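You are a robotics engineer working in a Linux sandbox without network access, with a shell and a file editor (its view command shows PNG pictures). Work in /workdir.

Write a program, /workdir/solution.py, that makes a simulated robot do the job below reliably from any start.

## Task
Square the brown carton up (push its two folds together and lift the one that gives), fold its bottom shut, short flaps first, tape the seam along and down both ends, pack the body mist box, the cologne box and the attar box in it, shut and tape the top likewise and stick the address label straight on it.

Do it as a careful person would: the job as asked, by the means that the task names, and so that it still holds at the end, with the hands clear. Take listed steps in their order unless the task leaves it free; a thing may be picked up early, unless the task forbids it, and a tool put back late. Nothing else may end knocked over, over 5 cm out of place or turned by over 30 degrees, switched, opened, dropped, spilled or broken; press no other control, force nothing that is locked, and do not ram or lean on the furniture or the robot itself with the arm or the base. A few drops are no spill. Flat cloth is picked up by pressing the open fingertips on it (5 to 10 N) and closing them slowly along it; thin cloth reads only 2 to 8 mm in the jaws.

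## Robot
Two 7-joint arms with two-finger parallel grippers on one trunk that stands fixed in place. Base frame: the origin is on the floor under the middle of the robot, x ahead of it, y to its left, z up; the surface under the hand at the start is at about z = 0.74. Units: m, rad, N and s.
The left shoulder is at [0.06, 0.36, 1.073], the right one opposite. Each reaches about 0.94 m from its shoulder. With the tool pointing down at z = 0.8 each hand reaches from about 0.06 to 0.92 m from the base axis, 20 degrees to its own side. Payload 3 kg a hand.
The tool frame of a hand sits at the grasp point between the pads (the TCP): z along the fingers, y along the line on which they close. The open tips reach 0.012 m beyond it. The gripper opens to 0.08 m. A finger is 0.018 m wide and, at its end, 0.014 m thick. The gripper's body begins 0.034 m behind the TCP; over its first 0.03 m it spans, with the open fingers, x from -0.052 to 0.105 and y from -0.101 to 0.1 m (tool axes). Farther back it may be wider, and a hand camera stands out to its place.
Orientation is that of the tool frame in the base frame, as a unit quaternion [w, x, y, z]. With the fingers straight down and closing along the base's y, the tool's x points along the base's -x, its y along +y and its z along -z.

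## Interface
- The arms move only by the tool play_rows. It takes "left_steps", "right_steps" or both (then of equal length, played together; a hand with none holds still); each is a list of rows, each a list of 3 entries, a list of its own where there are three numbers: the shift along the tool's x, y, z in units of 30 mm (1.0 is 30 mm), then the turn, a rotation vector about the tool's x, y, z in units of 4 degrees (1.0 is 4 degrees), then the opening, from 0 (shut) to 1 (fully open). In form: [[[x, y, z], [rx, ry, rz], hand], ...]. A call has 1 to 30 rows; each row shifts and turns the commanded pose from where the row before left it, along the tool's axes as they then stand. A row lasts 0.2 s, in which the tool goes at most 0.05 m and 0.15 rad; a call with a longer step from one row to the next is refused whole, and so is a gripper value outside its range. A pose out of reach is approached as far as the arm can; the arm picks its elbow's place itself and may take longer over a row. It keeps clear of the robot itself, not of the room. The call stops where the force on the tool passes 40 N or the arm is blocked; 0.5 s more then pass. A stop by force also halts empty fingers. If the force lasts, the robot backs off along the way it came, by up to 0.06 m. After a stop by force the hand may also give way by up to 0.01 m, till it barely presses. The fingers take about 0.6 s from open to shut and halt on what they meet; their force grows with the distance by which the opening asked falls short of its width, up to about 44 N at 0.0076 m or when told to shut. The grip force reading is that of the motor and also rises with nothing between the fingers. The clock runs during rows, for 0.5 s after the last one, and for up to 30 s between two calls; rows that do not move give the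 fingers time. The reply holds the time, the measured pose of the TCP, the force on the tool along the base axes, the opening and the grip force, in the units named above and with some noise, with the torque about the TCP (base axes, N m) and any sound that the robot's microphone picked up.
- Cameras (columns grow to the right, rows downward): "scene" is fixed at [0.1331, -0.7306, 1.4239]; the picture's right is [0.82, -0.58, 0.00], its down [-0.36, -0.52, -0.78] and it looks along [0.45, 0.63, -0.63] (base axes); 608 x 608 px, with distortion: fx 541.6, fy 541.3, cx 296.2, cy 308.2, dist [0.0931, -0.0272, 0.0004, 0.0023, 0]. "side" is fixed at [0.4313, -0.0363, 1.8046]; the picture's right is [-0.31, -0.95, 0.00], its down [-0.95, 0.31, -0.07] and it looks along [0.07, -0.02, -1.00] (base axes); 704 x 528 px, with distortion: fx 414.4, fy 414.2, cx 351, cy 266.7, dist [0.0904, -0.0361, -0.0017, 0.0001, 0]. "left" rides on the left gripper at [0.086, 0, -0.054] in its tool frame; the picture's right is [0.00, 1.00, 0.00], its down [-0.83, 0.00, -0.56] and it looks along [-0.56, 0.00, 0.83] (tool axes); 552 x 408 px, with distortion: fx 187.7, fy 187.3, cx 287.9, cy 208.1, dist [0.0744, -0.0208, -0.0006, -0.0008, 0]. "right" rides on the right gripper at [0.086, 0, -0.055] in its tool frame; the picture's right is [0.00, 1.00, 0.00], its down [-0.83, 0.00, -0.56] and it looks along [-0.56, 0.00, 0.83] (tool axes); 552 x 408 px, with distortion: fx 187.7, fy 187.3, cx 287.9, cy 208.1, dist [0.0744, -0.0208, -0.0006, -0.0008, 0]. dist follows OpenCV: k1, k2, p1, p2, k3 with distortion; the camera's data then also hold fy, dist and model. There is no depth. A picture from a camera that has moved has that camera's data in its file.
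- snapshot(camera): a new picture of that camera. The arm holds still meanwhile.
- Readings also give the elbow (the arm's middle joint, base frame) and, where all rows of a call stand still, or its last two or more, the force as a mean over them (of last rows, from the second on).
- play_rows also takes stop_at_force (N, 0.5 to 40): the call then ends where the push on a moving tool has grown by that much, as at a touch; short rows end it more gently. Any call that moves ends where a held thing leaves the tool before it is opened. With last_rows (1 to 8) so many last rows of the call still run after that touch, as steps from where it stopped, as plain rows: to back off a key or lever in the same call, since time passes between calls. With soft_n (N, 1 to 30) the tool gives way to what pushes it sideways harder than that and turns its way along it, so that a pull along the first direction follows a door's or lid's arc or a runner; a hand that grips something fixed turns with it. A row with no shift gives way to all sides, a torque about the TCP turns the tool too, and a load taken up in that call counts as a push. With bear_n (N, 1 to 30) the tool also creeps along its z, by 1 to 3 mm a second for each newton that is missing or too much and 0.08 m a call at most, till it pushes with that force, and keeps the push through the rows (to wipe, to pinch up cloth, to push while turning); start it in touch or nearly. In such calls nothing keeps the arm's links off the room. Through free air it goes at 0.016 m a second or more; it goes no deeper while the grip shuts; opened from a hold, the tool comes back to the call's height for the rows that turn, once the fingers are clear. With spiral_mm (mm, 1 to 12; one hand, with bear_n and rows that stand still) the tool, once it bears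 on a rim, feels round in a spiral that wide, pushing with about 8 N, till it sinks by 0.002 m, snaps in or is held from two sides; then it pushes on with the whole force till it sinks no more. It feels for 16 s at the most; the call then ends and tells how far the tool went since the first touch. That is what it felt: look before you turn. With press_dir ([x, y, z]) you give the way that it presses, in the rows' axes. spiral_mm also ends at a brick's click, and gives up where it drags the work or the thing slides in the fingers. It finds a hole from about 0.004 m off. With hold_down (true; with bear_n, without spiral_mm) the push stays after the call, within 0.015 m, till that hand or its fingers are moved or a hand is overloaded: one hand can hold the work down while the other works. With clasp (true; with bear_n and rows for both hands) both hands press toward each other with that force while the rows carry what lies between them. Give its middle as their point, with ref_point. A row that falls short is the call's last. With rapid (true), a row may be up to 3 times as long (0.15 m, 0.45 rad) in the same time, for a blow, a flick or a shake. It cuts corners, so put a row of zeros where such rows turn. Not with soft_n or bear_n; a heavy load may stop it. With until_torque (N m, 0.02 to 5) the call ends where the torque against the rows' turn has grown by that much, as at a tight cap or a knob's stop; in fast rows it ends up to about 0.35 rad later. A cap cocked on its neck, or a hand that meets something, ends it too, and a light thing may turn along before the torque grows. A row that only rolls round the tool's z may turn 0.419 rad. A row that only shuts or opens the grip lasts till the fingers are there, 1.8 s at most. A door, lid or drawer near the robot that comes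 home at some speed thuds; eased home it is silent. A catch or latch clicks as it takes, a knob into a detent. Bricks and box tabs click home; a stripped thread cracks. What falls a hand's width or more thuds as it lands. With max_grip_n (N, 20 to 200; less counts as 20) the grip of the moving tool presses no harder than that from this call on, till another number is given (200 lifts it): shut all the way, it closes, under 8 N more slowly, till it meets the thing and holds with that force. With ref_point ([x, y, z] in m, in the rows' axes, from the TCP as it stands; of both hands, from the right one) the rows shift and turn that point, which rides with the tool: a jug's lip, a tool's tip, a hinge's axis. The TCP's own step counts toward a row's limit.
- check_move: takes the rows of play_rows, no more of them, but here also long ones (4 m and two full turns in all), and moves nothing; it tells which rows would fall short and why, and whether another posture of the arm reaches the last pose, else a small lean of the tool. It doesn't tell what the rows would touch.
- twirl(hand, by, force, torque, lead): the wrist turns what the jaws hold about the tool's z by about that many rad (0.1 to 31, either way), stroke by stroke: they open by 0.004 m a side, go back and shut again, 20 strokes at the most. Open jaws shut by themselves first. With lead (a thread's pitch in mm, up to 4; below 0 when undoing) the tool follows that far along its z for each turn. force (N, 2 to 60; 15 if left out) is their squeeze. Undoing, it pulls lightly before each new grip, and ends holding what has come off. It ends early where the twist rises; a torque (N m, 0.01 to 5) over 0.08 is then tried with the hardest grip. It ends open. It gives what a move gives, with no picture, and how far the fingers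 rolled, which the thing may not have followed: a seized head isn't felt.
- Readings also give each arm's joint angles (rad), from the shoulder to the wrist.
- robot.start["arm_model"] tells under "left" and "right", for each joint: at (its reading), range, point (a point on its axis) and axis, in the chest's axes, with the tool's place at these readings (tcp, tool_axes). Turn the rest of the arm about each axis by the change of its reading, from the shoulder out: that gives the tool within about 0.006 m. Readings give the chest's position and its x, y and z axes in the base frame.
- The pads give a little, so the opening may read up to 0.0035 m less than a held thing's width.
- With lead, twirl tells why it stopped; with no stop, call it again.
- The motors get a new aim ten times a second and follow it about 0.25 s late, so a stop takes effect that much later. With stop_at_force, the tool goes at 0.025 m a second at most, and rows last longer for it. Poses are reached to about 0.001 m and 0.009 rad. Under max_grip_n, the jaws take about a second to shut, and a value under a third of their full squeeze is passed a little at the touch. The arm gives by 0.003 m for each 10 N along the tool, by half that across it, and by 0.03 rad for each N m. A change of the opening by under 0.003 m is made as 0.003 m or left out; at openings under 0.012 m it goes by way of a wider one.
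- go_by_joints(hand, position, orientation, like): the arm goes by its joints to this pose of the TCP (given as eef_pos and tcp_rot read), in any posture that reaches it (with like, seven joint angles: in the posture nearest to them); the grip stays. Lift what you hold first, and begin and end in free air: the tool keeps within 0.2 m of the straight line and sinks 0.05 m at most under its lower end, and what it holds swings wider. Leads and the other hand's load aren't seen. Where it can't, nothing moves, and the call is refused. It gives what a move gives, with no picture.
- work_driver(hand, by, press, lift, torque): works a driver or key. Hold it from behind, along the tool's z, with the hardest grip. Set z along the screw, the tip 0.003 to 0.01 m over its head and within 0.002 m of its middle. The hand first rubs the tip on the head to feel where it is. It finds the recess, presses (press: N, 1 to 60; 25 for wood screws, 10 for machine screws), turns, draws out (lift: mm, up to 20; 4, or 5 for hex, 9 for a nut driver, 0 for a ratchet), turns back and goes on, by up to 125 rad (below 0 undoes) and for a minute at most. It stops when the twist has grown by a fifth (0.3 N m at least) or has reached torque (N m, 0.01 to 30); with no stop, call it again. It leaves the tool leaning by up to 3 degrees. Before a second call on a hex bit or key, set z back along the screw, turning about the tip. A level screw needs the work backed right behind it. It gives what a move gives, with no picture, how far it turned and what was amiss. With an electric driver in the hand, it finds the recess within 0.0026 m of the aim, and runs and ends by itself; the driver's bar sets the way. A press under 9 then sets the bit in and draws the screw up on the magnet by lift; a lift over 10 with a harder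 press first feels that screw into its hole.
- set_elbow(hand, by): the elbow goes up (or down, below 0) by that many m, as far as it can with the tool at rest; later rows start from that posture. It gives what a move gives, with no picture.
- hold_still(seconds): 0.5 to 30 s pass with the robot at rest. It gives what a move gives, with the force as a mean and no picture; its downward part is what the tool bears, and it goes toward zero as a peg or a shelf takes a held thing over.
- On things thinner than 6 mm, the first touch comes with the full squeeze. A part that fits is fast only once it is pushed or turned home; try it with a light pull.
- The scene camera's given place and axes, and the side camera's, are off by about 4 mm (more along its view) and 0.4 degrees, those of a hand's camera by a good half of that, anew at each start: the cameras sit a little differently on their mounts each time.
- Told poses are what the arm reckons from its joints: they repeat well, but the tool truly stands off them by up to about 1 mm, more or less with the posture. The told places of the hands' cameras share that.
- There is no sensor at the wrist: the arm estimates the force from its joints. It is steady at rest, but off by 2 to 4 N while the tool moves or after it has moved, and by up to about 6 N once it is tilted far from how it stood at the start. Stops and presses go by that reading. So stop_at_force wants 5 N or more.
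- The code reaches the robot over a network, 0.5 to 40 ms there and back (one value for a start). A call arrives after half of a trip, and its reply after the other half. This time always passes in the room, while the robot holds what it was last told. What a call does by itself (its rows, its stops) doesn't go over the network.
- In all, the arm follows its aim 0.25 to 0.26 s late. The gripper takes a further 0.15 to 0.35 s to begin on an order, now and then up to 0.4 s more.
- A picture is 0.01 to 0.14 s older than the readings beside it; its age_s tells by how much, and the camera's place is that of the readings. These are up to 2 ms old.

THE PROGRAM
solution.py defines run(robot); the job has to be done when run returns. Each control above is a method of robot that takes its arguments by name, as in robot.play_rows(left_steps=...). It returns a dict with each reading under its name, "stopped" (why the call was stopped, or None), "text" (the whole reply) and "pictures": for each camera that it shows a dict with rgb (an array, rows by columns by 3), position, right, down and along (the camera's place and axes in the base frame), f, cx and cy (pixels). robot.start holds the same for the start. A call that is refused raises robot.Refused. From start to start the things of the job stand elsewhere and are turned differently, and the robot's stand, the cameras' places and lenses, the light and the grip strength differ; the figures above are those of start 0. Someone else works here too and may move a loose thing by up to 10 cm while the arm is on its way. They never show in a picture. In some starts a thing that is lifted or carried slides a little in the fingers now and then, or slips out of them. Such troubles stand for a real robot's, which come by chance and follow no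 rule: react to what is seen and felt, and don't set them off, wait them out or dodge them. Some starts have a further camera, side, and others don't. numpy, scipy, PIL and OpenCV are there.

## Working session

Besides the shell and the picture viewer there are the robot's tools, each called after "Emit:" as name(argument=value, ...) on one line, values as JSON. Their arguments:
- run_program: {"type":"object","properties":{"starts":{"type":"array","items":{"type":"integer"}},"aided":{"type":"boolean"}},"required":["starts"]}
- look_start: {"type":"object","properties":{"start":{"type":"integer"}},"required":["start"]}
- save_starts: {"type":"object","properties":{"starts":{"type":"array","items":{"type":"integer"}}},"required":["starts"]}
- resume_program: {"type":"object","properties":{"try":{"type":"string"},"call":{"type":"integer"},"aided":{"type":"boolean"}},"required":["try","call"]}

Start 0 reads:
clock: 0.0
left_eef_pos: [0.6411, 0.2165, 1.0371]
left_tcp_rot: [0.0, 0.0, 1.0, 0.0]
left_wrist_force: [0.0, 0.0, 0.0]
left_wrist_torque: [0.0, 0.0, 0.0]
left_grip_width: 0.08
left_finger_force: 0.1
left_joint angles: [0.162, 0.182, 0.084, 1.925, -0.017, 1.035, 0.253]
left_elbow: [0.1951, 0.331, 1.3691]
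right_eef_pos: [0.622, -0.2822, 1.0025]
right_tcp_rot: [0.0, 0.0, 1.0, 0.0]
right_wrist_force: [0.0, 0.0, 0.0]
right_wrist_torque: [0.0, 0.0, 0.0]
right_grip_width: 0.08
right_finger_force: 0.0
right_joint angles: [0.093, 0.133, 0.045, 2.086, -0.007, 0.925, 0.143]
right_elbow: [0.182, -0.345, 1.375]
chest position: [0.0002, 0.0002, 1.073]
chest axes: [[1.0, -0.0004, 0.0], [0.0004, 1.0, 0.0], [0.0, 0.0, 1.0]]
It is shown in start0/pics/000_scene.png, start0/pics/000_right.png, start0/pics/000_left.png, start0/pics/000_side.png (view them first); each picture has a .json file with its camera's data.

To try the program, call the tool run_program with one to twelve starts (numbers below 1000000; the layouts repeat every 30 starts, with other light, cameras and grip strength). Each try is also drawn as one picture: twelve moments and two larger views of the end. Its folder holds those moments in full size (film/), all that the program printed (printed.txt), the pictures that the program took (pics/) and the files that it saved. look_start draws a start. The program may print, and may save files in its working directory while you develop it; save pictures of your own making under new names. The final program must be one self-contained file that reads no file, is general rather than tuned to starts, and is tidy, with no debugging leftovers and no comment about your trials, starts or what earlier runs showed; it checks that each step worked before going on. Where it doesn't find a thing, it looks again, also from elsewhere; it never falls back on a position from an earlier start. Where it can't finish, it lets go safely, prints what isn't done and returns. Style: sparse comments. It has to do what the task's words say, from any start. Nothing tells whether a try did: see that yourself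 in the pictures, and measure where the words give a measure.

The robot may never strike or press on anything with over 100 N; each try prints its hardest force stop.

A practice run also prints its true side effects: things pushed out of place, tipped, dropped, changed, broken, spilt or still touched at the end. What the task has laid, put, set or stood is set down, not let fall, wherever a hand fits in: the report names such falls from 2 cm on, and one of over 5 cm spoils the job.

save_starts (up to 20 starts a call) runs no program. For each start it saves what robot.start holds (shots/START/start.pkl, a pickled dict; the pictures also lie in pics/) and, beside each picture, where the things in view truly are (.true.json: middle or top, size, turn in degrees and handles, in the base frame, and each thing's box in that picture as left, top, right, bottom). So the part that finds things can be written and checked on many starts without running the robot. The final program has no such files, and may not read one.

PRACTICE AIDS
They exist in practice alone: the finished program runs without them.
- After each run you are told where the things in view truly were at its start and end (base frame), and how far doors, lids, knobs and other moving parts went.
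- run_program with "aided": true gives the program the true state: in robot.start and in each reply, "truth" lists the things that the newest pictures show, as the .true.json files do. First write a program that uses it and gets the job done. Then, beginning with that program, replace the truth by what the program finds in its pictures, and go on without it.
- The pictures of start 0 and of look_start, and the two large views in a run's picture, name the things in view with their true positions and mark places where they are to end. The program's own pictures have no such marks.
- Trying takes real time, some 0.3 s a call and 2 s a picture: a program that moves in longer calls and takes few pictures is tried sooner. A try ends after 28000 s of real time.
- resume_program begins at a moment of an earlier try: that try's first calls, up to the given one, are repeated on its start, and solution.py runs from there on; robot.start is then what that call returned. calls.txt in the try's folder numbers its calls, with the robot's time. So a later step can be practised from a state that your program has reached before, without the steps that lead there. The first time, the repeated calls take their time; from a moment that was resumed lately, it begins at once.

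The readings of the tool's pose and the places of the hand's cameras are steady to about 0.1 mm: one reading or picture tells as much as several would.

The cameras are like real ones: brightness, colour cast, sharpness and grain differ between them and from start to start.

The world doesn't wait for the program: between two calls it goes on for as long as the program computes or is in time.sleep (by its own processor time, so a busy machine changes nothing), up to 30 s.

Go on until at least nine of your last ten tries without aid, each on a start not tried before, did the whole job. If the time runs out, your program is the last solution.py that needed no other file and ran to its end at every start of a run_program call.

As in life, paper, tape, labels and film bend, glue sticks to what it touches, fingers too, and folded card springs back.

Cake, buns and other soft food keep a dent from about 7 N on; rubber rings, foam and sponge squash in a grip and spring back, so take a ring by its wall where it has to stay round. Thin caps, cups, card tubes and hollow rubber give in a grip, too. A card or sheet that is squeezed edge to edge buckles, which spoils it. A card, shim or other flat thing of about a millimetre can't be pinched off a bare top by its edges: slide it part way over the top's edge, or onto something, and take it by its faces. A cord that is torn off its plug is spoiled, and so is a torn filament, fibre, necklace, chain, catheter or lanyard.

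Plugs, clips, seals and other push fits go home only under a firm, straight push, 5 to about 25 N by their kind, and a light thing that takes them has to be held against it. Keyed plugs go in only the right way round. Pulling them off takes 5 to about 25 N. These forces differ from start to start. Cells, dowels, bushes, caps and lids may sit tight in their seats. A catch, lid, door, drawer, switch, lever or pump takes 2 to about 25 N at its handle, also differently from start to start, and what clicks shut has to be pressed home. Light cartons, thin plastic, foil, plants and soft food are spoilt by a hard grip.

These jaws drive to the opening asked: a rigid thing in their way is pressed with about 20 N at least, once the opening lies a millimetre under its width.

```bash
cd /workdir; ls -laR . | head -50; nproc; free -g; python3 -c "import cv2, scipy, numpy; print(cv2.__version__, scipy.__version__, numpy.__version__)"; for f in start0/pics/*.json; do echo $f; cat $f; echo; done
```

```text
.:
total 16
drwxr-xr-x  4 agent agent 4096 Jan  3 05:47 .
drwxr-xr-x 22 root  root  4096 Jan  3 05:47 ..
drwxr-xr-x  2 agent agent 4096 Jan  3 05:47 pics
drwxr-xr-x  3 agent agent 4096 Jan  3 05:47 start0

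./pics:
total 8
drwxr-xr-x 2 agent agent 4096 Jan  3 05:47 .
drwxr-xr-x 4 agent agent 4096 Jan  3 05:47 ..

./start0:
total 12
drwxr-xr-x 3 agent agent 4096 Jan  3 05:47 .
drwxr-xr-x 4 agent agent 4096 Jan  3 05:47 ..
drwxr-xr-x 2 agent agent 4096 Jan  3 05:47 pics

./start0/pics:
total 1652
drwxr-xr-x 2 agent agent   4096 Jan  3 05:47 .
drwxr-xr-x 3 agent agent   4096 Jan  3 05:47 ..
-rw-r--r-- 1 agent agent    270 Jan  1  1970 000_left.json
-rw-r--r-- 1 agent agent 295211 Jan  1  1970 000_left.png
-rw-r--r-- 1 agent agent    275 Jan  1  1970 000_right.json
-rw-r--r-- 1 agent agent 324809 Jan  1  1970 000_right.png
-rw-r--r-- 1 agent agent    276 Jan  1  1970 000_scene.json
-rw-r--r-- 1 agent agent 535013 Jan  1  1970 000_scene.png
-rw-r--r-- 1 agent agent    279 Jan  1  1970 000_side.json
-rw-r--r-- 1 agent agent 501481 Jan  1  1970 000_side.png
2
               total        used        free      shared  buff/cache   available
Mem:               3           0           3           0           0           3
Swap:              0           0           0
4.12.0 1.16.1 2.3.5
start0/pics/000_left.json
{"position": [0.5557, 0.2156, 1.091], "right": [-0.0, 1.0, 0.0016], "down": [0.8264, -0.0008, 0.563], "along": [0.563, 0.0012, -0.8264], "f": 187.7, "cx": 287.9, "cy": 208.1, "fy": 187.3, "dist": [0.0744, -0.0208, -0.0006, -0.0008, 0], "model": "radial", "age_s": 0.056}
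start0/pics/000_right.json
{"position": [0.5372, -0.2831, 1.0565], "right": [-0.0001, 1.0, 0.0016], "down": [0.8271, -0.0007, 0.562], "along": [0.562, 0.0015, -0.8271], "f": 187.7, "cx": 287.9, "cy": 208.1, "fy": 187.3, "dist": [0.0744, -0.0208, -0.0006, -0.0008, 0], "model": "radial", "age_s": 0.046}
start0/pics/000_scene.json
{"position": [0.1331, -0.7306, 1.4239], "right": [0.8174, -0.576, 0.0], "down": [-0.3637, -0.5162, -0.7754], "along": [0.4466, 0.6338, -0.6315], "f": 541.6, "cx": 296.2, "cy": 308.2, "fy": 541.3, "dist": [0.0931, -0.0272, 0.0004, 0.0023, 0], "model": "radial", "age_s": 0.044}
start0/pics/000_side.json
{"position": [0.4313, -0.0363, 1.8046], "right": [-0.3138, -0.9495, 0.0], "down": [-0.9469, 0.3129, -0.0745], "along": [0.0707, -0.0234, -0.9972], "f": 414.4, "cx": 351.0, "cy": 266.7, "fy": 414.2, "dist": [0.0904, -0.0361, -0.0017, 0.0001, 0], "model": "radial", "age_s": 0.041}
```

View /workdir/start0/pics/000_scene.png

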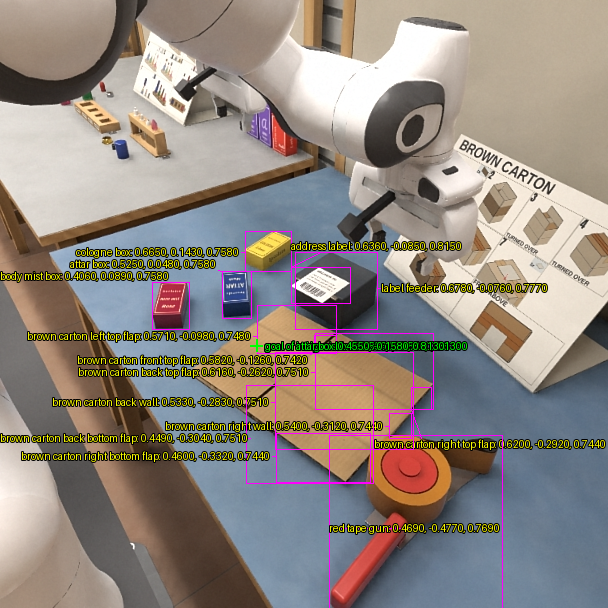

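View /workdir/start0/pics/000_side.png

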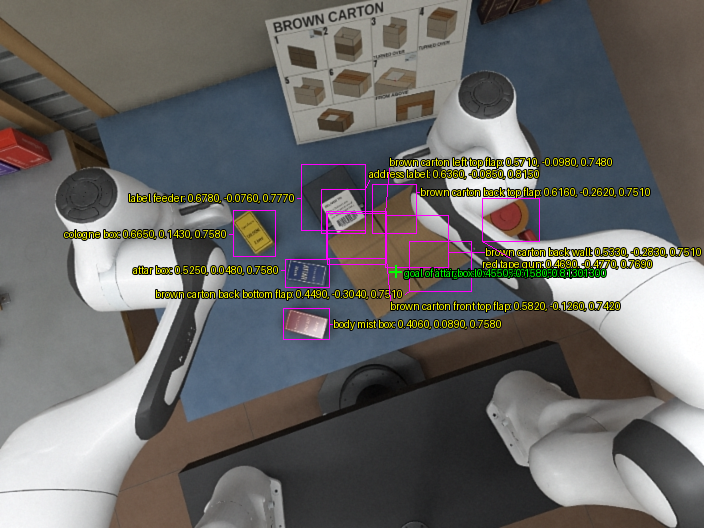

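View /workdir/start0/pics/000_left.png

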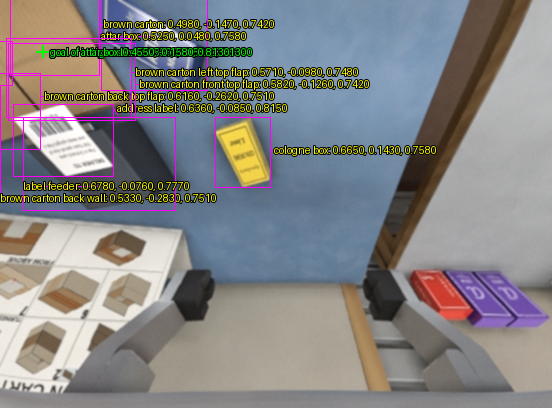

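View /workdir/start0/pics/000_right.png

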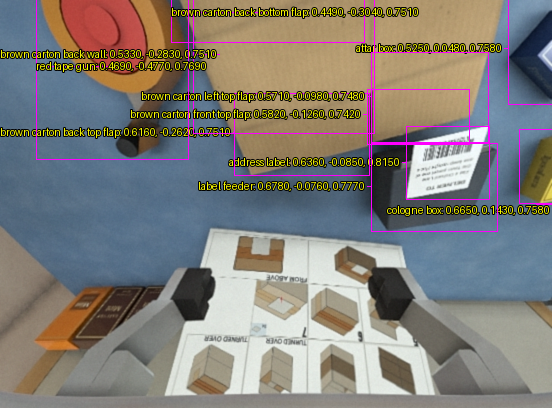

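Emit:
save_starts(starts=[0,1,2,3,4,5,6,7,8,9,10,11,12,13,14,15,16,17,18,19])

```text
shots/0: start.pkl, pics/000_scene.true.json, pics/000_right.true.json, pics/000_left.true.json, pics/000_side.true.json
shots/1: start.pkl, pics/000_scene.true.json, pics/000_right.true.json, pics/000_left.true.json, pics/000_side.true.json
shots/2: start.pkl, pics/000_scene.true.json, pics/000_right.true.json, pics/000_left.true.json, pics/000_side.true.json
shots/3: start.pkl, pics/000_scene.true.json, pics/000_right.true.json, pics/000_left.true.json, pics/000_side.true.json
shots/4: start.pkl, pics/000_scene.true.json, pics/000_right.true.json, pics/000_left.true.json, pics/000_side.true.json
shots/5: start.pkl, pics/000_scene.true.json, pics/000_right.true.json, pics/000_left.true.json, pics/000_side.true.json
shots/6: start.pkl, pics/000_scene.true.json, pics/000_right.true.json, pics/000_left.true.json, pics/000_side.true.json
shots/7: start.pkl, pics/000_scene.true.json, pics/000_right.true.json, pics/000_left.true.json, pics/000_side.true.json
shots/8: start.pkl, pics/000_scene.true.json, pics/000_right.true.json, pics/000_left.true.json, pics/000_side.true.json
shots/9: start.pkl, pics/000_scene.true.json, pics/000_right.true.json, pics/000_left.true.json, pics/000_side.true.json
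shots/10: start.pkl, pics/000_scene.true.json, pics/000_right.true.json, pics/000_left.true.json, pics/000_side.true.json
shots/11: start.pkl, pics/000_scene.true.json, pics/000_right.true.json, pics/000_left.true.json, pics/000_side.true.json
shots/12: start.pkl, pics/000_scene.true.json, pics/000_right.true.json, pics/000_left.true.json, pics/000_side.true.json
shots/13: start.pkl, pics/000_scene.true.json, pics/000_right.true.json, pics/000_left.true.json, pics/000_side.true.json
shots/14: start.pkl, pics/000_scene.true.json, pics/000_right.true.json, pics/000_left.true.json, pics/000_side.true.json
shots/15: start.pkl, pics/000_scene.true.json, pics/000_right.true.json, pics/000_left.true.json, pics/000_side.true.json
shots/16: start.pkl, pics/000_scene.true.json, pics/000_right.true.json, pics/000_left.true.json, pics/000_side.true.json
shots/17: start.pkl, pics/000_scene.true.json, pics/000_right.true.json, pics/000_left.true.json, pics/000_side.true.json
shots/18: start.pkl, pics/000_scene.true.json, pics/000_right.true.json, pics/000_left.true.json, pics/000_side.true.json
shots/19: start.pkl, pics/000_scene.true.json, pics/000_right.true.json, pics/000_left.true.json, pics/000_side.true.json
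```

```bash
cd /workdir; ls -R shots | head -40; cat shots/0/pics/*scene.true.json
```

```text
shots:
0
1
10
11
12
13
14
15
16
17
18
19
2
3
4
5
6
7
8
9

shots/0:
pics
start.pkl

shots/0/pics:
000_left.json
000_left.png
000_left.true.json
000_right.json
000_right.png
000_right.true.json
000_scene.json
000_scene.png
000_scene.true.json
000_side.json
000_side.png
000_side.true.json

{"time_s": 0.0, "things": [{"name": "brown carton", "centre": [0.498, -0.147, 0.742], "size": [0.2, 0.101, 0.004], "yaw": -76.0, "tilt": 0, "foot_top_z": [0.74, 0.743]}, {"name": "body mist box", "centre": [0.406, 0.089, 0.758], "size": [0.052, 0.1, 0.036], "yaw": -33.0, "tilt": 0, "foot_top_z": [0.74, 0.776], "box": [152, 282, 189, 329]}, {"name": "brown carton inside", "top": [0.455, -0.158, 0.813], "size": [0.188, 0.128], "yaw": -76.0}, {"name": "cologne box", "centre": [0.665, 0.143, 0.758], "size": [0.052, 0.1, 0.036], "yaw": -73.0, "tilt": 0, "foot_top_z": [0.74, 0.776], "box": [245, 231, 291, 271]}, {"name": "attar box", "centre": [0.525, 0.048, 0.758], "size": [0.052, 0.1, 0.036], "yaw": 152.0, "tilt": 0, "foot_top_z": [0.74, 0.776], "box": [222, 271, 251, 318]}, {"name": "address label", "centre": [0.636, -0.085, 0.815], "size": [0.076, 0.08, 0.0], "yaw": -77.0, "tilt": 0, "foot_top_z": [0.814, 0.816], "box": [291, 267, 350, 303]}, {"name": "brown carton back top flap", "centre": [0.616, -0.262, 0.751], "handles": [[0.643, -0.255, 0.751]], "moves": "turns", "axis": [-0.25, 0.97, 0.0], "pivot": [0.582, -0.27, 0.751], "now": 0.0, "shut_open": [90.0, 0.0], "box": [315, 333, 433, 409]}, {"name": "brown carton right top flap", "centre": [0.62, -0.292, 0.744], "handles": [[0.647, -0.285, 0.744]], "moves": "turns", "axis": [0.25, -0.97, 0.03], "pivot": [0.586, -0.301, 0.744], "now": -0.0, "shut_open":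 [90.0, 0.0], "box": [411, 387, 431, 409]}, {"name": "brown carton back wall", "centre": [0.533, -0.283, 0.751], "moves": "turns", "axis": [-0.97, -0.25, 0.0], "pivot": [0.557, -0.38, 0.749], "now": 178.0, "shut_open": [90.0, 0.0], "box": [275, 352, 413, 449]}, {"name": "brown carton right wall", "centre": [0.54, -0.312, 0.744], "moves": "turns", "axis": [-0.97, -0.25, 0.0], "pivot": [0.523, -0.244, 0.743], "now": 2.0, "shut_open": [90.0, 0.0], "box": [389, 413, 411, 438]}, {"name": "brown carton back bottom flap", "centre": [0.449, -0.304, 0.751], "handles": [[0.431, -0.342, 0.751]], "moves": "turns", "axis": [0.25, -0.97, 0.0], "pivot": [0.484, -0.295, 0.751], "now": 0.0, "shut_open": [90.0, 0.0], "box": [246, 385, 373, 483]}, {"name": "brown carton front top flap", "centre": [0.582, -0.126, 0.742], "handles": [[0.608, -0.119, 0.742]], "moves": "turns", "axis": [0.25, -0.97, 0.0], "pivot": [0.547, -0.135, 0.742], "now": 0.0, "shut_open": [90.0, 0.0], "box": [314, 335, 336, 353]}, {"name": "brown carton right bottom flap", "centre": [0.46, -0.332, 0.744], "handles": [[0.428, -0.317, 0.743]], "moves": "turns", "axis": [-0.25, 0.97, -0.03], "pivot": [0.495, -0.324, 0.744], "now": -0.0, "shut_open": [90.0, 0.0], "box": [276, 433, 370, 482]}, {"name": "label feeder", "centre": [0.678, -0.076, 0.777], "size": [0.12, 0.118, 0.075], "yaw": -77.0, "tilt": 0, "foot_top_z": [0.74, 0.815], "box": [295, 252, 377, 329]}, {"name": "brown carton left top flap", "centre": [0.571, -0.098, 0.748], "handles": [[0.597, -0.091, 0.748]], "moves": "turns", "axis": [-0.25, 0.97, -0.03], "pivot": [0.536, -0.107, 0.748], "now": 0.0, "shut_open": [90.0, 0.0], "box": [257, 305, 336, 353]}, {"name": "red tape gun", "centre": [0.469, -0.477, 0.769], "size": [0.307, 0.125, 0.058], "yaw": 13.0, "tilt":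 0, "foot_top_z": [0.74, 0.798], "handles": [[0.382, -0.515, 0.769]], "box": [329, 435, 502, 617]}]}
```

Emit:
save_starts(starts=[20,21,22,23,24,25,26,27,28,29,30,31,32,33,34,35,36,37,38,39])

```text
shots/20: start.pkl, pics/000_scene.true.json, pics/000_right.true.json, pics/000_left.true.json, pics/000_side.true.json
shots/21: start.pkl, pics/000_scene.true.json, pics/000_right.true.json, pics/000_left.true.json, pics/000_side.true.json
shots/22: start.pkl, pics/000_scene.true.json, pics/000_right.true.json, pics/000_left.true.json, pics/000_side.true.json
shots/23: start.pkl, pics/000_scene.true.json, pics/000_right.true.json, pics/000_left.true.json, pics/000_side.true.json
shots/24: start.pkl, pics/000_scene.true.json, pics/000_right.true.json, pics/000_left.true.json, pics/000_side.true.json
shots/25: start.pkl, pics/000_scene.true.json, pics/000_right.true.json, pics/000_left.true.json, pics/000_side.true.json
shots/26: start.pkl, pics/000_scene.true.json, pics/000_right.true.json, pics/000_left.true.json, pics/000_side.true.json
shots/27: start.pkl, pics/000_scene.true.json, pics/000_right.true.json, pics/000_left.true.json, pics/000_side.true.json
shots/28: start.pkl, pics/000_scene.true.json, pics/000_right.true.json, pics/000_left.true.json, pics/000_side.true.json
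shots/29: start.pkl, pics/000_scene.true.json, pics/000_right.true.json, pics/000_left.true.json, pics/000_side.true.json
shots/30: start.pkl, pics/000_scene.true.json, pics/000_right.true.json, pics/000_left.true.json, pics/000_side.true.json
shots/31: start.pkl, pics/000_scene.true.json, pics/000_right.true.json, pics/000_left.true.json, pics/000_side.true.json
shots/32: start.pkl, pics/000_scene.true.json, pics/000_right.true.json, pics/000_left.true.json, pics/000_side.true.json
shots/33: start.pkl, pics/000_scene.true.json, pics/000_right.true.json, pics/000_left.true.json, pics/000_side.true.json
shots/34: start.pkl, pics/000_scene.true.json, pics/000_right.true.json, pics/000_left.true.json, pics/000_side.true.json
shots/35: start.pkl, pics/000_scene.true.json, pics/000_right.true.json, pics/000_left.true.json, pics/000_side.true.json
shots/36: start.pkl, pics/000_scene.true.json, pics/000_right.true.json, pics/000_left.true.json, pics/000_side.true.json
shots/37: start.pkl, pics/000_scene.true.json, pics/000_right.true.json, pics/000_left.true.json, pics/000_side.true.json
shots/38: start.pkl, pics/000_scene.true.json, pics/000_right.true.json, pics/000_left.true.json, pics/000_side.true.json
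shots/39: start.pkl, pics/000_scene.true.json, pics/000_right.true.json, pics/000_left.true.json, pics/000_side.true.json
```

```bash
cd /workdir; mkdir -p tools tmp; cat > tools/truth.py <<'E'
import json,glob
def truth(s):
    d={}
    for f in sorted(glob.glob(f'/workdir/shots/{s}/pics/*.true.json')):
        for t in json.load(open(f))['things']:
            t=dict(t); t.pop('box',None); d[t['name']]=t
    return d
E
python3 - <<'E'
import sys,pickle; sys.path.insert(0,'tools')
from truth import *
for k,v in truth(0).items(): print(v)
s=pickle.load(open('shots/0/start.pkl','rb'))
for k,v in s.items():
    if k=='pictures':
        for c,p in v.items(): print(c,{a:(b if a!='rgb' else b.shape) for a,b in p.items()})
    else: print(k,v)
for i in range(20):
    t=truth(i)
    print(i)
    for n in ['brown carton','brown carton inside','red tape gun','address label','label feeder','body mist box','cologne box','attar box']:
        if n in t: print('  ',n,t[n].get('centre',t[n].get('top')),t[n]['size'],t[n]['yaw'],t[n].get('handles',''))
    print('   others',[k for k in t if not k.startswith('brown') and k not in ['red tape gun','address label','label feeder','body mist box','cologne box','attar box']])
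E
```

```text
{'name': 'brown carton', 'centre': [0.498, -0.147, 0.742], 'size': [0.2, 0.101, 0.004], 'yaw': -76.0, 'tilt': 0, 'foot_top_z': [0.74, 0.743]}
{'name': 'body mist box', 'centre': [0.406, 0.089, 0.758], 'size': [0.052, 0.1, 0.036], 'yaw': -33.0, 'tilt': 0, 'foot_top_z': [0.74, 0.776]}
{'name': 'brown carton inside', 'top': [0.455, -0.158, 0.813], 'size': [0.188, 0.128], 'yaw': -76.0}
{'name': 'cologne box', 'centre': [0.665, 0.143, 0.758], 'size': [0.052, 0.1, 0.036], 'yaw': -73.0, 'tilt': 0, 'foot_top_z': [0.74, 0.776]}
{'name': 'attar box', 'centre': [0.525, 0.048, 0.758], 'size': [0.052, 0.1, 0.036], 'yaw': 152.0, 'tilt': 0, 'foot_top_z': [0.74, 0.776]}
{'name': 'address label', 'centre': [0.636, -0.085, 0.815], 'size': [0.076, 0.08, 0.0], 'yaw': -77.0, 'tilt': 0, 'foot_top_z': [0.814, 0.816]}
{'name': 'brown carton back top flap', 'centre': [0.616, -0.262, 0.751], 'handles': [[0.643, -0.255, 0.751]], 'moves': 'turns', 'axis': [-0.25, 0.97, 0.0], 'pivot': [0.582, -0.27, 0.751], 'now': 0.0, 'shut_open': [90.0, 0.0]}
{'name': 'brown carton right top flap', 'centre': [0.62, -0.292, 0.744], 'handles': [[0.647, -0.285, 0.744]], 'moves': 'turns', 'axis': [0.25, -0.97, 0.03], 'pivot': [0.586, -0.301, 0.744], 'now': -0.0, 'shut_open': [90.0, 0.0]}
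{'name': 'brown carton back wall', 'centre': [0.533, -0.283, 0.751], 'moves': 'turns', 'axis': [-0.97, -0.25, 0.0], 'pivot': [0.557, -0.38, 0.749], 'now': 178.0, 'shut_open': [90.0, 0.0]}
{'name': 'brown carton right wall', 'centre': [0.54, -0.312, 0.744], 'moves': 'turns', 'axis': [-0.97, -0.25, 0.0], 'pivot': [0.523, -0.244, 0.743], 'now': 2.0, 'shut_open': [90.0, 0.0]}
{'name': 'brown carton back bottom flap', 'centre': [0.449, -0.304, 0.751], 'handles': [[0.431, -0.342, 0.751]], 'moves': 'turns', 'axis': [0.25, -0.97, 0.0], 'pivot': [0.484, -0.295, 0.751], 'now': 0.0, 'shut_open': [90.0, 0.0]}
{'name': 'brown carton front top flap', 'centre': [0.582, -0.126, 0.742], 'handles': [[0.608, -0.119, 0.742]], 'moves': 'turns', 'axis': [0.25, -0.97, 0.0], 'pivot': [0.547, -0.135, 0.742], 'now': 0.0, 'shut_open': [90.0, 0.0]}
{'name': 'brown carton right bottom flap', 'centre': [0.46, -0.332, 0.744], 'handles': [[0.428, -0.317, 0.743]], 'moves': 'turns', 'axis': [-0.25, 0.97, -0.03], 'pivot': [0.495, -0.324, 0.744], 'now': -0.0, 'shut_open': [90.0, 0.0]}
{'name': 'label feeder', 'centre': [0.678, -0.076, 0.777], 'size': [0.12, 0.118, 0.075], 'yaw': -77.0, 'tilt': 0, 'foot_top_z': [0.74, 0.815]}
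{'name': 'brown carton left top flap', 'centre': [0.571, -0.098, 0.748], 'handles': [[0.597, -0.091, 0.748]], 'moves': 'turns', 'axis': [-0.25, 0.97, -0.03], 'pivot': [0.536, -0.107, 0.748], 'now': 0.0, 'shut_open': [90.0, 0.0]}
{'name': 'red tape gun', 'centre': [0.469, -0.477, 0.769], 'size': [0.307, 0.125, 0.058], 'yaw': 13.0, 'tilt': 0, 'foot_top_z': [0.74, 0.798], 'handles': [[0.382, -0.515, 0.769]]}
stopped None
text clock: 0.0
left_eef_pos: [0.6411, 0.2165, 1.0371]
left_tcp_rot: [0.0, 0.0, 1.0, 0.0]
left_wrist_force: [0.0, 0.0, 0.0]
left_wrist_torque: [0.0, 0.0, 0.0]
left_grip_width: 0.08
left_finger_force: 0.1
left_joint angles: [0.162, 0.182, 0.084, 1.925, -0.017, 1.035, 0.253]
left_elbow: [0.1951, 0.331, 1.3691]
right_eef_pos: [0.622, -0.2822, 1.0025]
right_tcp_rot: [0.0, 0.0, 1.0, 0.0]
right_wrist_force: [0.0, 0.0, 0.0]
right_wrist_torque: [0.0, 0.0, 0.0]
right_grip_width: 0.08
right_finger_force: 0.0
right_joint angles: [0.093, 0.133, 0.045, 2.086, -0.007, 0.925, 0.143]
right_elbow: [0.182, -0.345, 1.375]
chest position: [0.0002, 0.0002, 1.073]
chest axes: [[1.0, -0.0004, 0.0], [0.0004, 1.0, 0.0], [0.0, 0.0, 1.0]]
clock 0.0
left_eef_pos [0.6411, 0.2165, 1.0371]
left_tcp_rot [0.0, 0.0, 1.0, 0.0]
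left_wrist_force [0.0, 0.0, 0.0]
left_wrist_torque [0.0, 0.0, 0.0]
left_grip_width 0.08
left_finger_force 0.1
left_joint angles [0.162, 0.182, 0.084, 1.925, -0.017, 1.035, 0.253]
left_elbow [0.1951, 0.331, 1.3691]
right_eef_pos [0.622, -0.2822, 1.0025]
right_tcp_rot [0.0, 0.0, 1.0, 0.0]
right_wrist_force [0.0, 0.0, 0.0]
right_wrist_torque [0.0, 0.0, 0.0]
right_grip_width 0.08
right_finger_force 0.0
right_joint angles [0.093, 0.133, 0.045, 2.086, -0.007, 0.925, 0.143]
right_elbow [0.182, -0.345, 1.375]
chest position [0.0002, 0.0002, 1.073]
chest axes [[1.0, -0.0004, 0.0], [0.0004, 1.0, 0.0], [0.0, 0.0, 1.0]]
scene {'position': array([ 0.1331, -0.7306,  1.4239]), 'right': array([ 0.8174, -0.576 ,  0.    ]), 'down': array([-0.3637, -0.5162, -0.7754]), 'along': array([ 0.4466,  0.6338, -0.6315]), 'f': 541.6, 'cx': 296.2, 'cy': 308.2, 'fy': 541.3, 'dist': array([ 0.0931, -0.0272,  0.0004,  0.0023,  0.    ]), 'model': 'radial', 'age_s': 0.044, 'rgb': (608, 608, 3)}
right {'position': array([ 0.5372, -0.2831,  1.0565]), 'right': array([-1.0e-04,  1.0e+00,  1.6e-03]), 'down': array([ 8.271e-01, -7.000e-04,  5.620e-01]), 'along': array([ 0.562 ,  0.0015, -0.8271]), 'f': 187.7, 'cx': 287.9, 'cy': 208.1, 'fy': 187.3, 'dist': array([ 0.0744, -0.0208, -0.0006, -0.0008,  0.    ]), 'model': 'radial', 'age_s': 0.046, 'rgb': (408, 552, 3)}
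left {'position': array([0.5557, 0.2156, 1.091 ]), 'right': array([-0.    ,  1.    ,  0.0016]), 'down': array([ 8.264e-01, -8.000e-04,  5.630e-01]), 'along': array([ 0.563 ,  0.0012, -0.8264]), 'f': 187.7, 'cx': 287.9, 'cy': 208.1, 'fy': 187.3, 'dist': array([ 0.0744, -0.0208, -0.0006, -0.0008,  0.    ]), 'model': 'radial', 'age_s': 0.056, 'rgb': (408, 552, 3)}
side {'position': array([ 0.4313, -0.0363,  1.8046]), 'right': array([-0.3138, -0.9495,  0.    ]), 'down': array([-0.9469,  0.3129, -0.0745]), 'along': array([ 0.0707, -0.0234, -0.9972]), 'f': 414.4, 'cx': 351.0, 'cy': 266.7, 'fy': 414.2, 'dist': array([ 0.0904, -0.0361, -0.0017,  0.0001,  0.    ]), 'model': 'radial', 'age_s': 0.041, 'rgb': (528, 704, 3)}
arm_model {'left': {'at': [0.16179, 0.18134, 0.08465, 1.92492, -0.0178, 1.03568, 0.25395], 'range': [[-2.86234, 2.86234], [-1.72788, 1.72788], [-2.86234, 2.86234], [0.10472, 3.03687], [-2.86234, 2.86234], [-0.57596, 3.12414], [-3.64774, 2.07694]], 'point': [[0.06, 0.36, 0.0], [0.06, 0.36, 0.0], [0.1162, 0.3508, 0.3108], [0.1949, 0.3309, 0.296], [0.5557, 0.2387, 0.1713], [0.5557, 0.2387, 0.1713], [0.641, 0.2166, 0.0643]], 'axis': [[0.0, 0.0, -1.0], [0.1611, 0.9869, 0.0], [-0.1779, 0.029, -0.9836], [0.2425, 0.97, -0.0152], [-0.8328, 0.2162, 0.5096], [0.2513, 0.9679, 0.0001], [-0.0003, 0.0, 1.0]], 'slides': [False, False, False, False, False, False, False], 'tcp': [0.641, 0.2166, -0.0357], 'tool_axes': [[-1.0, 0.0002, -0.0003], [0.0002, 1.0, 0.0], [0.0003, 0.0, -1.0]]}, 'right': {'at': [0.0932, 0.1323, 0.04625, 2.08567, -0.00768, 0.9245, 0.14329], 'range': [[-2.86234, 2.86234], [-1.72788, 1.72788], [-2.86234, 2.86234], [0.10472, 3.03687], [-2.86234, 2.86234], [-0.57596, 3.12414], [-3.64774, 2.07694]], 'point': [[0.06, -0.36, 0.0], [0.06, -0.36, 0.0], [0.1015, -0.3561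, 0.3132], [0.1825, -0.3447, 0.3024], [0.535, -0.2944, 0.1367], [0.535, -0.2944, 0.1367], [0.6221, -0.2818, 0.0296]], 'axis': [[0.0, 0.0, 1.0], [-0.093, 0.9957, 0.0], [0.1314, 0.0123, 0.9913], [-0.1385, 0.9903, 0.0061], [0.7897, 0.1141, -0.6028], [-0.1431, 0.9897, -0.0001], [-0.0007, -0.0002, -1.0]], 'slides': [False, False, False, False, False, False, False], 'tcp': [0.622, -0.2819, -0.0704], 'tool_axes': [[-1.0, -0.0003, 0.0007], [-0.0003, 1.0, -0.0002], [-0.0007, -0.0002, -1.0]]}}
0
   brown carton [0.498, -0.147, 0.742] [0.2, 0.101, 0.004] -76.0 
   brown carton inside [0.455, -0.158, 0.813] [0.188, 0.128] -76.0 
   red tape gun [0.469, -0.477, 0.769] [0.307, 0.125, 0.058] 13.0 [[0.382, -0.515, 0.769]]
   address label [0.636, -0.085, 0.815] [0.076, 0.08, 0.0] -77.0 
   label feeder [0.678, -0.076, 0.777] [0.12, 0.118, 0.075] -77.0 
   body mist box [0.406, 0.089, 0.758] [0.052, 0.1, 0.036] -33.0 
   cologne box [0.665, 0.143, 0.758] [0.052, 0.1, 0.036] -73.0 
   attar box [0.525, 0.048, 0.758] [0.052, 0.1, 0.036] 152.0 
   others []
1
   brown carton [0.414, -0.254, 0.742] [0.2, 0.101, 0.004] -35.0 
   brown carton inside [0.388, -0.29, 0.813] [0.188, 0.128] -35.0 
   red tape gun [0.593, -0.63, 0.769] [0.307, 0.125, 0.058] -15.0 [[0.498, -0.622, 0.769]]
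   address label [0.623, 0.015, 0.815] [0.076, 0.08, 0.0] -113.0 
   label feeder [0.662, -0.003, 0.777] [0.12, 0.118, 0.075] -113.0 
   body mist box [0.376, -0.015, 0.758] [0.052, 0.1, 0.036] 167.0 
   cologne box [0.503, -0.007, 0.758] [0.052, 0.1, 0.036] 86.0 
   attar box [0.362, 0.161, 0.758] [0.052, 0.1, 0.036] 63.0 
   others []
2
   brown carton [0.418, -0.192, 0.742] [0.2, 0.101, 0.004] -108.0 
   brown carton inside [0.376, -0.178, 0.813] [0.188, 0.128] -108.0 
   address label [0.588, -0.01, 0.815] [0.076, 0.08, 0.0] -90.0 
   label feeder [0.631, -0.01, 0.777] [0.12, 0.118, 0.075] -90.0 
   body mist box [0.279, 0.058, 0.758] [0.052, 0.1, 0.036] -126.0 
   cologne box [0.482, 0.129, 0.758] [0.052, 0.1, 0.036] -32.0 
   attar box [0.58, 0.123, 0.758] [0.052, 0.1, 0.036] 5.0 
   others []
3
   brown carton [0.395, -0.14, 0.742] [0.2, 0.101, 0.004] -90.0 
   brown carton inside [0.35, -0.14, 0.813] [0.188, 0.128] -90.0 
   address label [0.588, -0.01, 0.815] [0.076, 0.08, 0.0] -90.0 
   label feeder [0.631, -0.01, 0.777] [0.12, 0.118, 0.075] -90.0 
   body mist box [0.294, 0.041, 0.758] [0.052, 0.1, 0.036] -79.0 
   cologne box [0.56, 0.113, 0.758] [0.052, 0.1, 0.036] 125.0 
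   attar box [0.416, 0.213, 0.758] [0.052, 0.1, 0.036] -43.0 
   others ['carton leaflet']
4
   brown carton [0.492, -0.206, 0.742] [0.2, 0.101, 0.004] -82.0 
   brown carton inside [0.448, -0.212, 0.813] [0.188, 0.128] -82.0 
   address label [0.607, 0.028, 0.815] [0.076, 0.08, 0.0] -112.0 
   label feeder [0.647, 0.012, 0.777] [0.12, 0.118, 0.075] -112.0 
   body mist box [0.388, 0.175, 0.758] [0.052, 0.1, 0.036] -53.0 
   cologne box [0.43, 0.029, 0.758] [0.052, 0.1, 0.036] 114.0 
   attar box [0.596, 0.15, 0.758] [0.052, 0.1, 0.036] -88.0 
   others []
5
   brown carton [0.41, -0.047, 0.742] [0.2, 0.101, 0.004] -93.0 
   brown carton inside [0.366, -0.045, 0.813] [0.188, 0.128] -93.0 
   address label [0.557, 0.061, 0.815] [0.076, 0.08, 0.0] -76.0 
   label feeder [0.599, 0.072, 0.777] [0.12, 0.118, 0.075] -76.0 
   body mist box [0.335, 0.321, 0.758] [0.052, 0.1, 0.036] 100.0 
   cologne box [0.381, 0.169, 0.758] [0.052, 0.1, 0.036] 66.0 
   attar box [0.605, 0.269, 0.758] [0.052, 0.1, 0.036] -42.0 
   others ['carton leaflet']
6
   brown carton [0.495, -0.24, 0.742] [0.2, 0.101, 0.004] -90.0 
   brown carton inside [0.45, -0.24, 0.813] [0.188, 0.128] -90.0 
   red tape gun [0.554, -0.656, 0.769] [0.307, 0.125, 0.058] 10.0 [[0.465, -0.689, 0.769]]
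   address label [0.688, -0.11, 0.815] [0.076, 0.08, 0.0] -90.0 
   label feeder [0.731, -0.11, 0.777] [0.12, 0.118, 0.075] -90.0 
   body mist box [0.556, -0.054, 0.758] [0.052, 0.1, 0.036] -161.0 
   cologne box [0.635, 0.081, 0.758] [0.052, 0.1, 0.036] -140.0 
   attar box [0.374, 0.044, 0.758] [0.052, 0.1, 0.036] -153.0 
   others []
7
   brown carton [0.372, -0.231, 0.742] [0.2, 0.101, 0.004] -66.0 
   brown carton inside [0.331, -0.25, 0.813] [0.188, 0.128] -66.0 
   red tape gun [0.546, -0.638, 0.769] [0.307, 0.125, 0.058] 15.0 [[0.461, -0.679, 0.769]]
   address label [0.6, -0.041, 0.815] [0.076, 0.08, 0.0] -88.0 
   label feeder [0.643, -0.039, 0.777] [0.12, 0.118, 0.075] -88.0 
   body mist box [0.273, -0.051, 0.758] [0.052, 0.1, 0.036] -86.0 
   cologne box [0.4, 0.021, 0.758] [0.052, 0.1, 0.036] -27.0 
   attar box [0.437, 0.181, 0.758] [0.052, 0.1, 0.036] -83.0 
   others []
8
   brown carton [0.495, -0.09, 0.742] [0.2, 0.101, 0.004] -90.0 
   brown carton inside [0.45, -0.09, 0.813] [0.188, 0.128] -90.0 
   address label [0.688, 0.04, 0.815] [0.076, 0.08, 0.0] -90.0 
   body mist box [0.387, 0.097, 0.758] [0.052, 0.1, 0.036] -72.0 
   cologne box [0.598, 0.15, 0.758] [0.052, 0.1, 0.036] 178.0 
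   attar box [0.449, 0.232, 0.758] [0.052, 0.1, 0.036] -26.0 
   others []
9
   brown carton inside [0.592, -0.165, 0.813] [0.188, 0.128] -148.0 
   address label [0.788, -0.076, 0.815] [0.076, 0.08, 0.0] -78.0 
   body mist box [0.529, 0.014, 0.758] [0.052, 0.1, 0.036] 166.0 
   cologne box [0.734, 0.094, 0.758] [0.052, 0.1, 0.036] -5.0 
   attar box [0.529, 0.216, 0.758] [0.052, 0.1, 0.036] 161.0 
   others []
10
   brown carton [0.408, -0.158, 0.742] [0.2, 0.101, 0.004] -75.0 
   brown carton inside [0.365, -0.17, 0.813] [0.188, 0.128] -75.0 
   red tape gun [0.534, -0.572, 0.769] [0.307, 0.125, 0.058] -10.0 [[0.439, -0.572, 0.769]]
   address label [0.638, -0.062, 0.815] [0.076, 0.08, 0.0] -102.0 
   label feeder [0.681, -0.07, 0.777] [0.12, 0.118, 0.075] -102.0 
   body mist box [0.408, -0.001, 0.758] [0.052, 0.1, 0.036] -92.0 
   cologne box [0.586, 0.098, 0.758] [0.052, 0.1, 0.036] 40.0 
   attar box [0.429, 0.108, 0.758] [0.052, 0.1, 0.036] -41.0 
   others []
11
   brown carton [0.421, -0.121, 0.742] [0.2, 0.101, 0.004] -95.0 
   brown carton inside [0.377, -0.117, 0.813] [0.188, 0.128] -95.0 
   red tape gun [0.504, -0.506, 0.769] [0.307, 0.125, 0.058] 10.0 [[0.415, -0.539, 0.769]]
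   address label [0.638, 0.04, 0.815] [0.076, 0.08, 0.0] -90.0 
   label feeder [0.681, 0.04, 0.777] [0.12, 0.118, 0.075] -90.0 
   body mist box [0.349, 0.096, 0.758] [0.052, 0.1, 0.036] 69.0 
   cologne box [0.524, 0.059, 0.758] [0.052, 0.1, 0.036] 87.0 
   attar box [0.379, 0.224, 0.758] [0.052, 0.1, 0.036] 108.0 
   others ['carton leaflet']
12
   brown carton [0.358, -0.123, 0.742] [0.2, 0.101, 0.004] -92.0 
   brown carton inside [0.313, -0.121, 0.813] [0.188, 0.128] -92.0 
   red tape gun [0.492, -0.5, 0.769] [0.307, 0.125, 0.058] -6.0 [[0.397, -0.508, 0.769]]
   address label [0.556, -0.081, 0.815] [0.076, 0.08, 0.0] -84.0 
   label feeder [0.599, -0.076, 0.777] [0.12, 0.118, 0.075] -84.0 
   body mist box [0.31, 0.092, 0.758] [0.052, 0.1, 0.036] -124.0 
   cologne box [0.472, 0.125, 0.758] [0.052, 0.1, 0.036] -6.0 
   attar box [0.6, 0.212, 0.758] [0.052, 0.1, 0.036] 97.0 
   others ['carton leaflet']
13
   brown carton [0.447, -0.113, 0.742] [0.2, 0.101, 0.004] -93.0 
   brown carton inside [0.402, -0.11, 0.813] [0.188, 0.128] -93.0 
   address label [0.619, -0.047, 0.815] [0.076, 0.08, 0.0] -107.0 
   body mist box [0.374, 0.104, 0.758] [0.052, 0.1, 0.036] 26.0 
   cologne box [0.481, 0.102, 0.758] [0.052, 0.1, 0.036] 171.0 
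   attar box [0.411, 0.231, 0.758] [0.052, 0.1, 0.036] 61.0 
   others []
14
   brown carton [0.479, -0.077, 0.742] [0.2, 0.101, 0.004] -96.0 
   brown carton inside [0.434, -0.072, 0.813] [0.188, 0.128] -96.0 
   address label [0.616, 0.124, 0.815] [0.076, 0.08, 0.0] -64.0 
   body mist box [0.333, 0.146, 0.758] [0.052, 0.1, 0.036] 177.0 
   cologne box [0.485, 0.117, 0.758] [0.052, 0.1, 0.036] -125.0 
   attar box [0.475, 0.289, 0.758] [0.052, 0.1, 0.036] 69.0 
   others []
15
   brown carton [0.408, -0.138, 0.742] [0.2, 0.101, 0.004] -108.0 
   brown carton inside [0.365, -0.124, 0.813] [0.188, 0.128] -108.0 
   red tape gun [0.488, -0.456, 0.769] [0.307, 0.125, 0.058] 19.0 [[0.405, -0.503, 0.769]]
   address label [0.605, -0.003, 0.815] [0.076, 0.08, 0.0] -88.0 
   label feeder [0.648, -0.001, 0.777] [0.12, 0.118, 0.075] -88.0 
   body mist box [0.32, 0.148, 0.758] [0.052, 0.1, 0.036] -119.0 
   cologne box [0.439, 0.115, 0.758] [0.052, 0.1, 0.036] 179.0 
   attar box [0.406, 0.275, 0.758] [0.052, 0.1, 0.036] 40.0 
   others ['carton leaflet']
16
   brown carton [0.434, -0.141, 0.742] [0.2, 0.101, 0.004] -70.0 
   brown carton inside [0.392, -0.156, 0.813] [0.188, 0.128] -70.0 
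   address label [0.648, -0.127, 0.815] [0.076, 0.08, 0.0] -113.0 
   label feeder [0.688, -0.143, 0.777] [0.12, 0.118, 0.075] -113.0 
   body mist box [0.413, 0.188, 0.758] [0.052, 0.1, 0.036] 35.0 
   cologne box [0.567, 0.047, 0.758] [0.052, 0.1, 0.036] 125.0 
   attar box [0.617, 0.181, 0.758] [0.052, 0.1, 0.036] 25.0 
   others []
17
   brown carton inside [0.391, -0.244, 0.813] [0.188, 0.128] -77.0 
   address label [0.575, -0.129, 0.815] [0.076, 0.08, 0.0] -72.0 
   label feeder [0.616, -0.116, 0.777] [0.12, 0.118, 0.075] -72.0 
   body mist box [0.503, 0.029, 0.758] [0.052, 0.1, 0.036] 53.0 
   cologne box [0.395, 0.034, 0.758] [0.052, 0.1, 0.036] -13.0 
   attar box [0.433, 0.236, 0.758] [0.052, 0.1, 0.036] 57.0 
   others []
18
   brown carton [0.464, -0.149, 0.742] [0.2, 0.101, 0.004] -85.0 
   brown carton inside [0.42, -0.153, 0.813] [0.188, 0.128] -85.0 
   red tape gun [0.461, -0.487, 0.769] [0.307, 0.125, 0.058] 0.0 [[0.367, -0.504, 0.769]]
   address label [0.595, 0.002, 0.815] [0.076, 0.08, 0.0] -86.0 
   body mist box [0.37, 0.132, 0.758] [0.052, 0.1, 0.036] -145.0 
   cologne box [0.508, 0.098, 0.758] [0.052, 0.1, 0.036] 21.0 
   attar box [0.316, 0.287, 0.758] [0.052, 0.1, 0.036] -84.0 
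   others ['carton leaflet']
19
   brown carton [0.421, -0.164, 0.742] [0.2, 0.101, 0.004] -92.0 
   brown carton inside [0.376, -0.163, 0.813] [0.188, 0.128] -92.0 
   address label [0.549, 0.026, 0.815] [0.076, 0.08, 0.0] -105.0 
   label feeder [0.591, 0.015, 0.777] [0.12, 0.118, 0.075] -105.0 
   body mist box [0.382, 0.171, 0.758] [0.052, 0.1, 0.036] -93.0 
   cologne box [0.423, 0.055, 0.758] [0.052, 0.1, 0.036] 131.0 
   attar box [0.602, 0.166, 0.758] [0.052, 0.1, 0.036] -103.0 
   others []
```

```bash
cd /workdir; cat > tools/mont.py <<'E'
import cv2,numpy as np,sys
def mont(ims,cols,out,scale=1.0,labels=None):
    ims=[cv2.imread(i) if isinstance(i,str) else i for i in ims]
    ims=[np.zeros((10,10,3),np.uint8) if i is None else i for i in ims]
    ims=[cv2.resize(i,None,fx=scale,fy=scale,interpolation=cv2.INTER_AREA if scale<1 else cv2.INTER_CUBIC) for i in ims]
    h=max(i.shape[0] for i in ims); w=max(i.shape[1] for i in ims)
    rows=(len(ims)+cols-1)//cols
    M=np.zeros((rows*h,cols*w,3),np.uint8)
    for k,i in enumerate(ims):
        r,c=divmod(k,cols); M[r*h:r*h+i.shape[0],c*w:c*w+i.shape[1]]=i
        if labels: cv2.putText(M,str(labels[k]),(c*w+4,r*h+18),0,0.6,(0,255,255),2)
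    cv2.imwrite(out,M)
if __name__=='__main__':
    out,cols,scale=sys.argv[1],int(sys.argv[2]),float(sys.argv[3])
    fs=sys.argv[4:]
    mont(fs,cols,out,scale,[f.split('/')[-1][:-4] for f in fs])
E
python3 - <<'E'
import sys,os; sys.path.insert(0,'tools')
from mont import *
print([i for i in range(40) if not os.path.exists(f'shots/{i}/pics/000_side.png')])
mont([f'shots/{i}/pics/000_scene.png' for i in range(15)],5,'tmp/a.png',0.62,list(range(15)))
mont([f'shots/{i}/pics/000_side.png' for i in range(16)],4,'tmp/b.png',0.66,list(range(16)))
E
```

```text
[]
```

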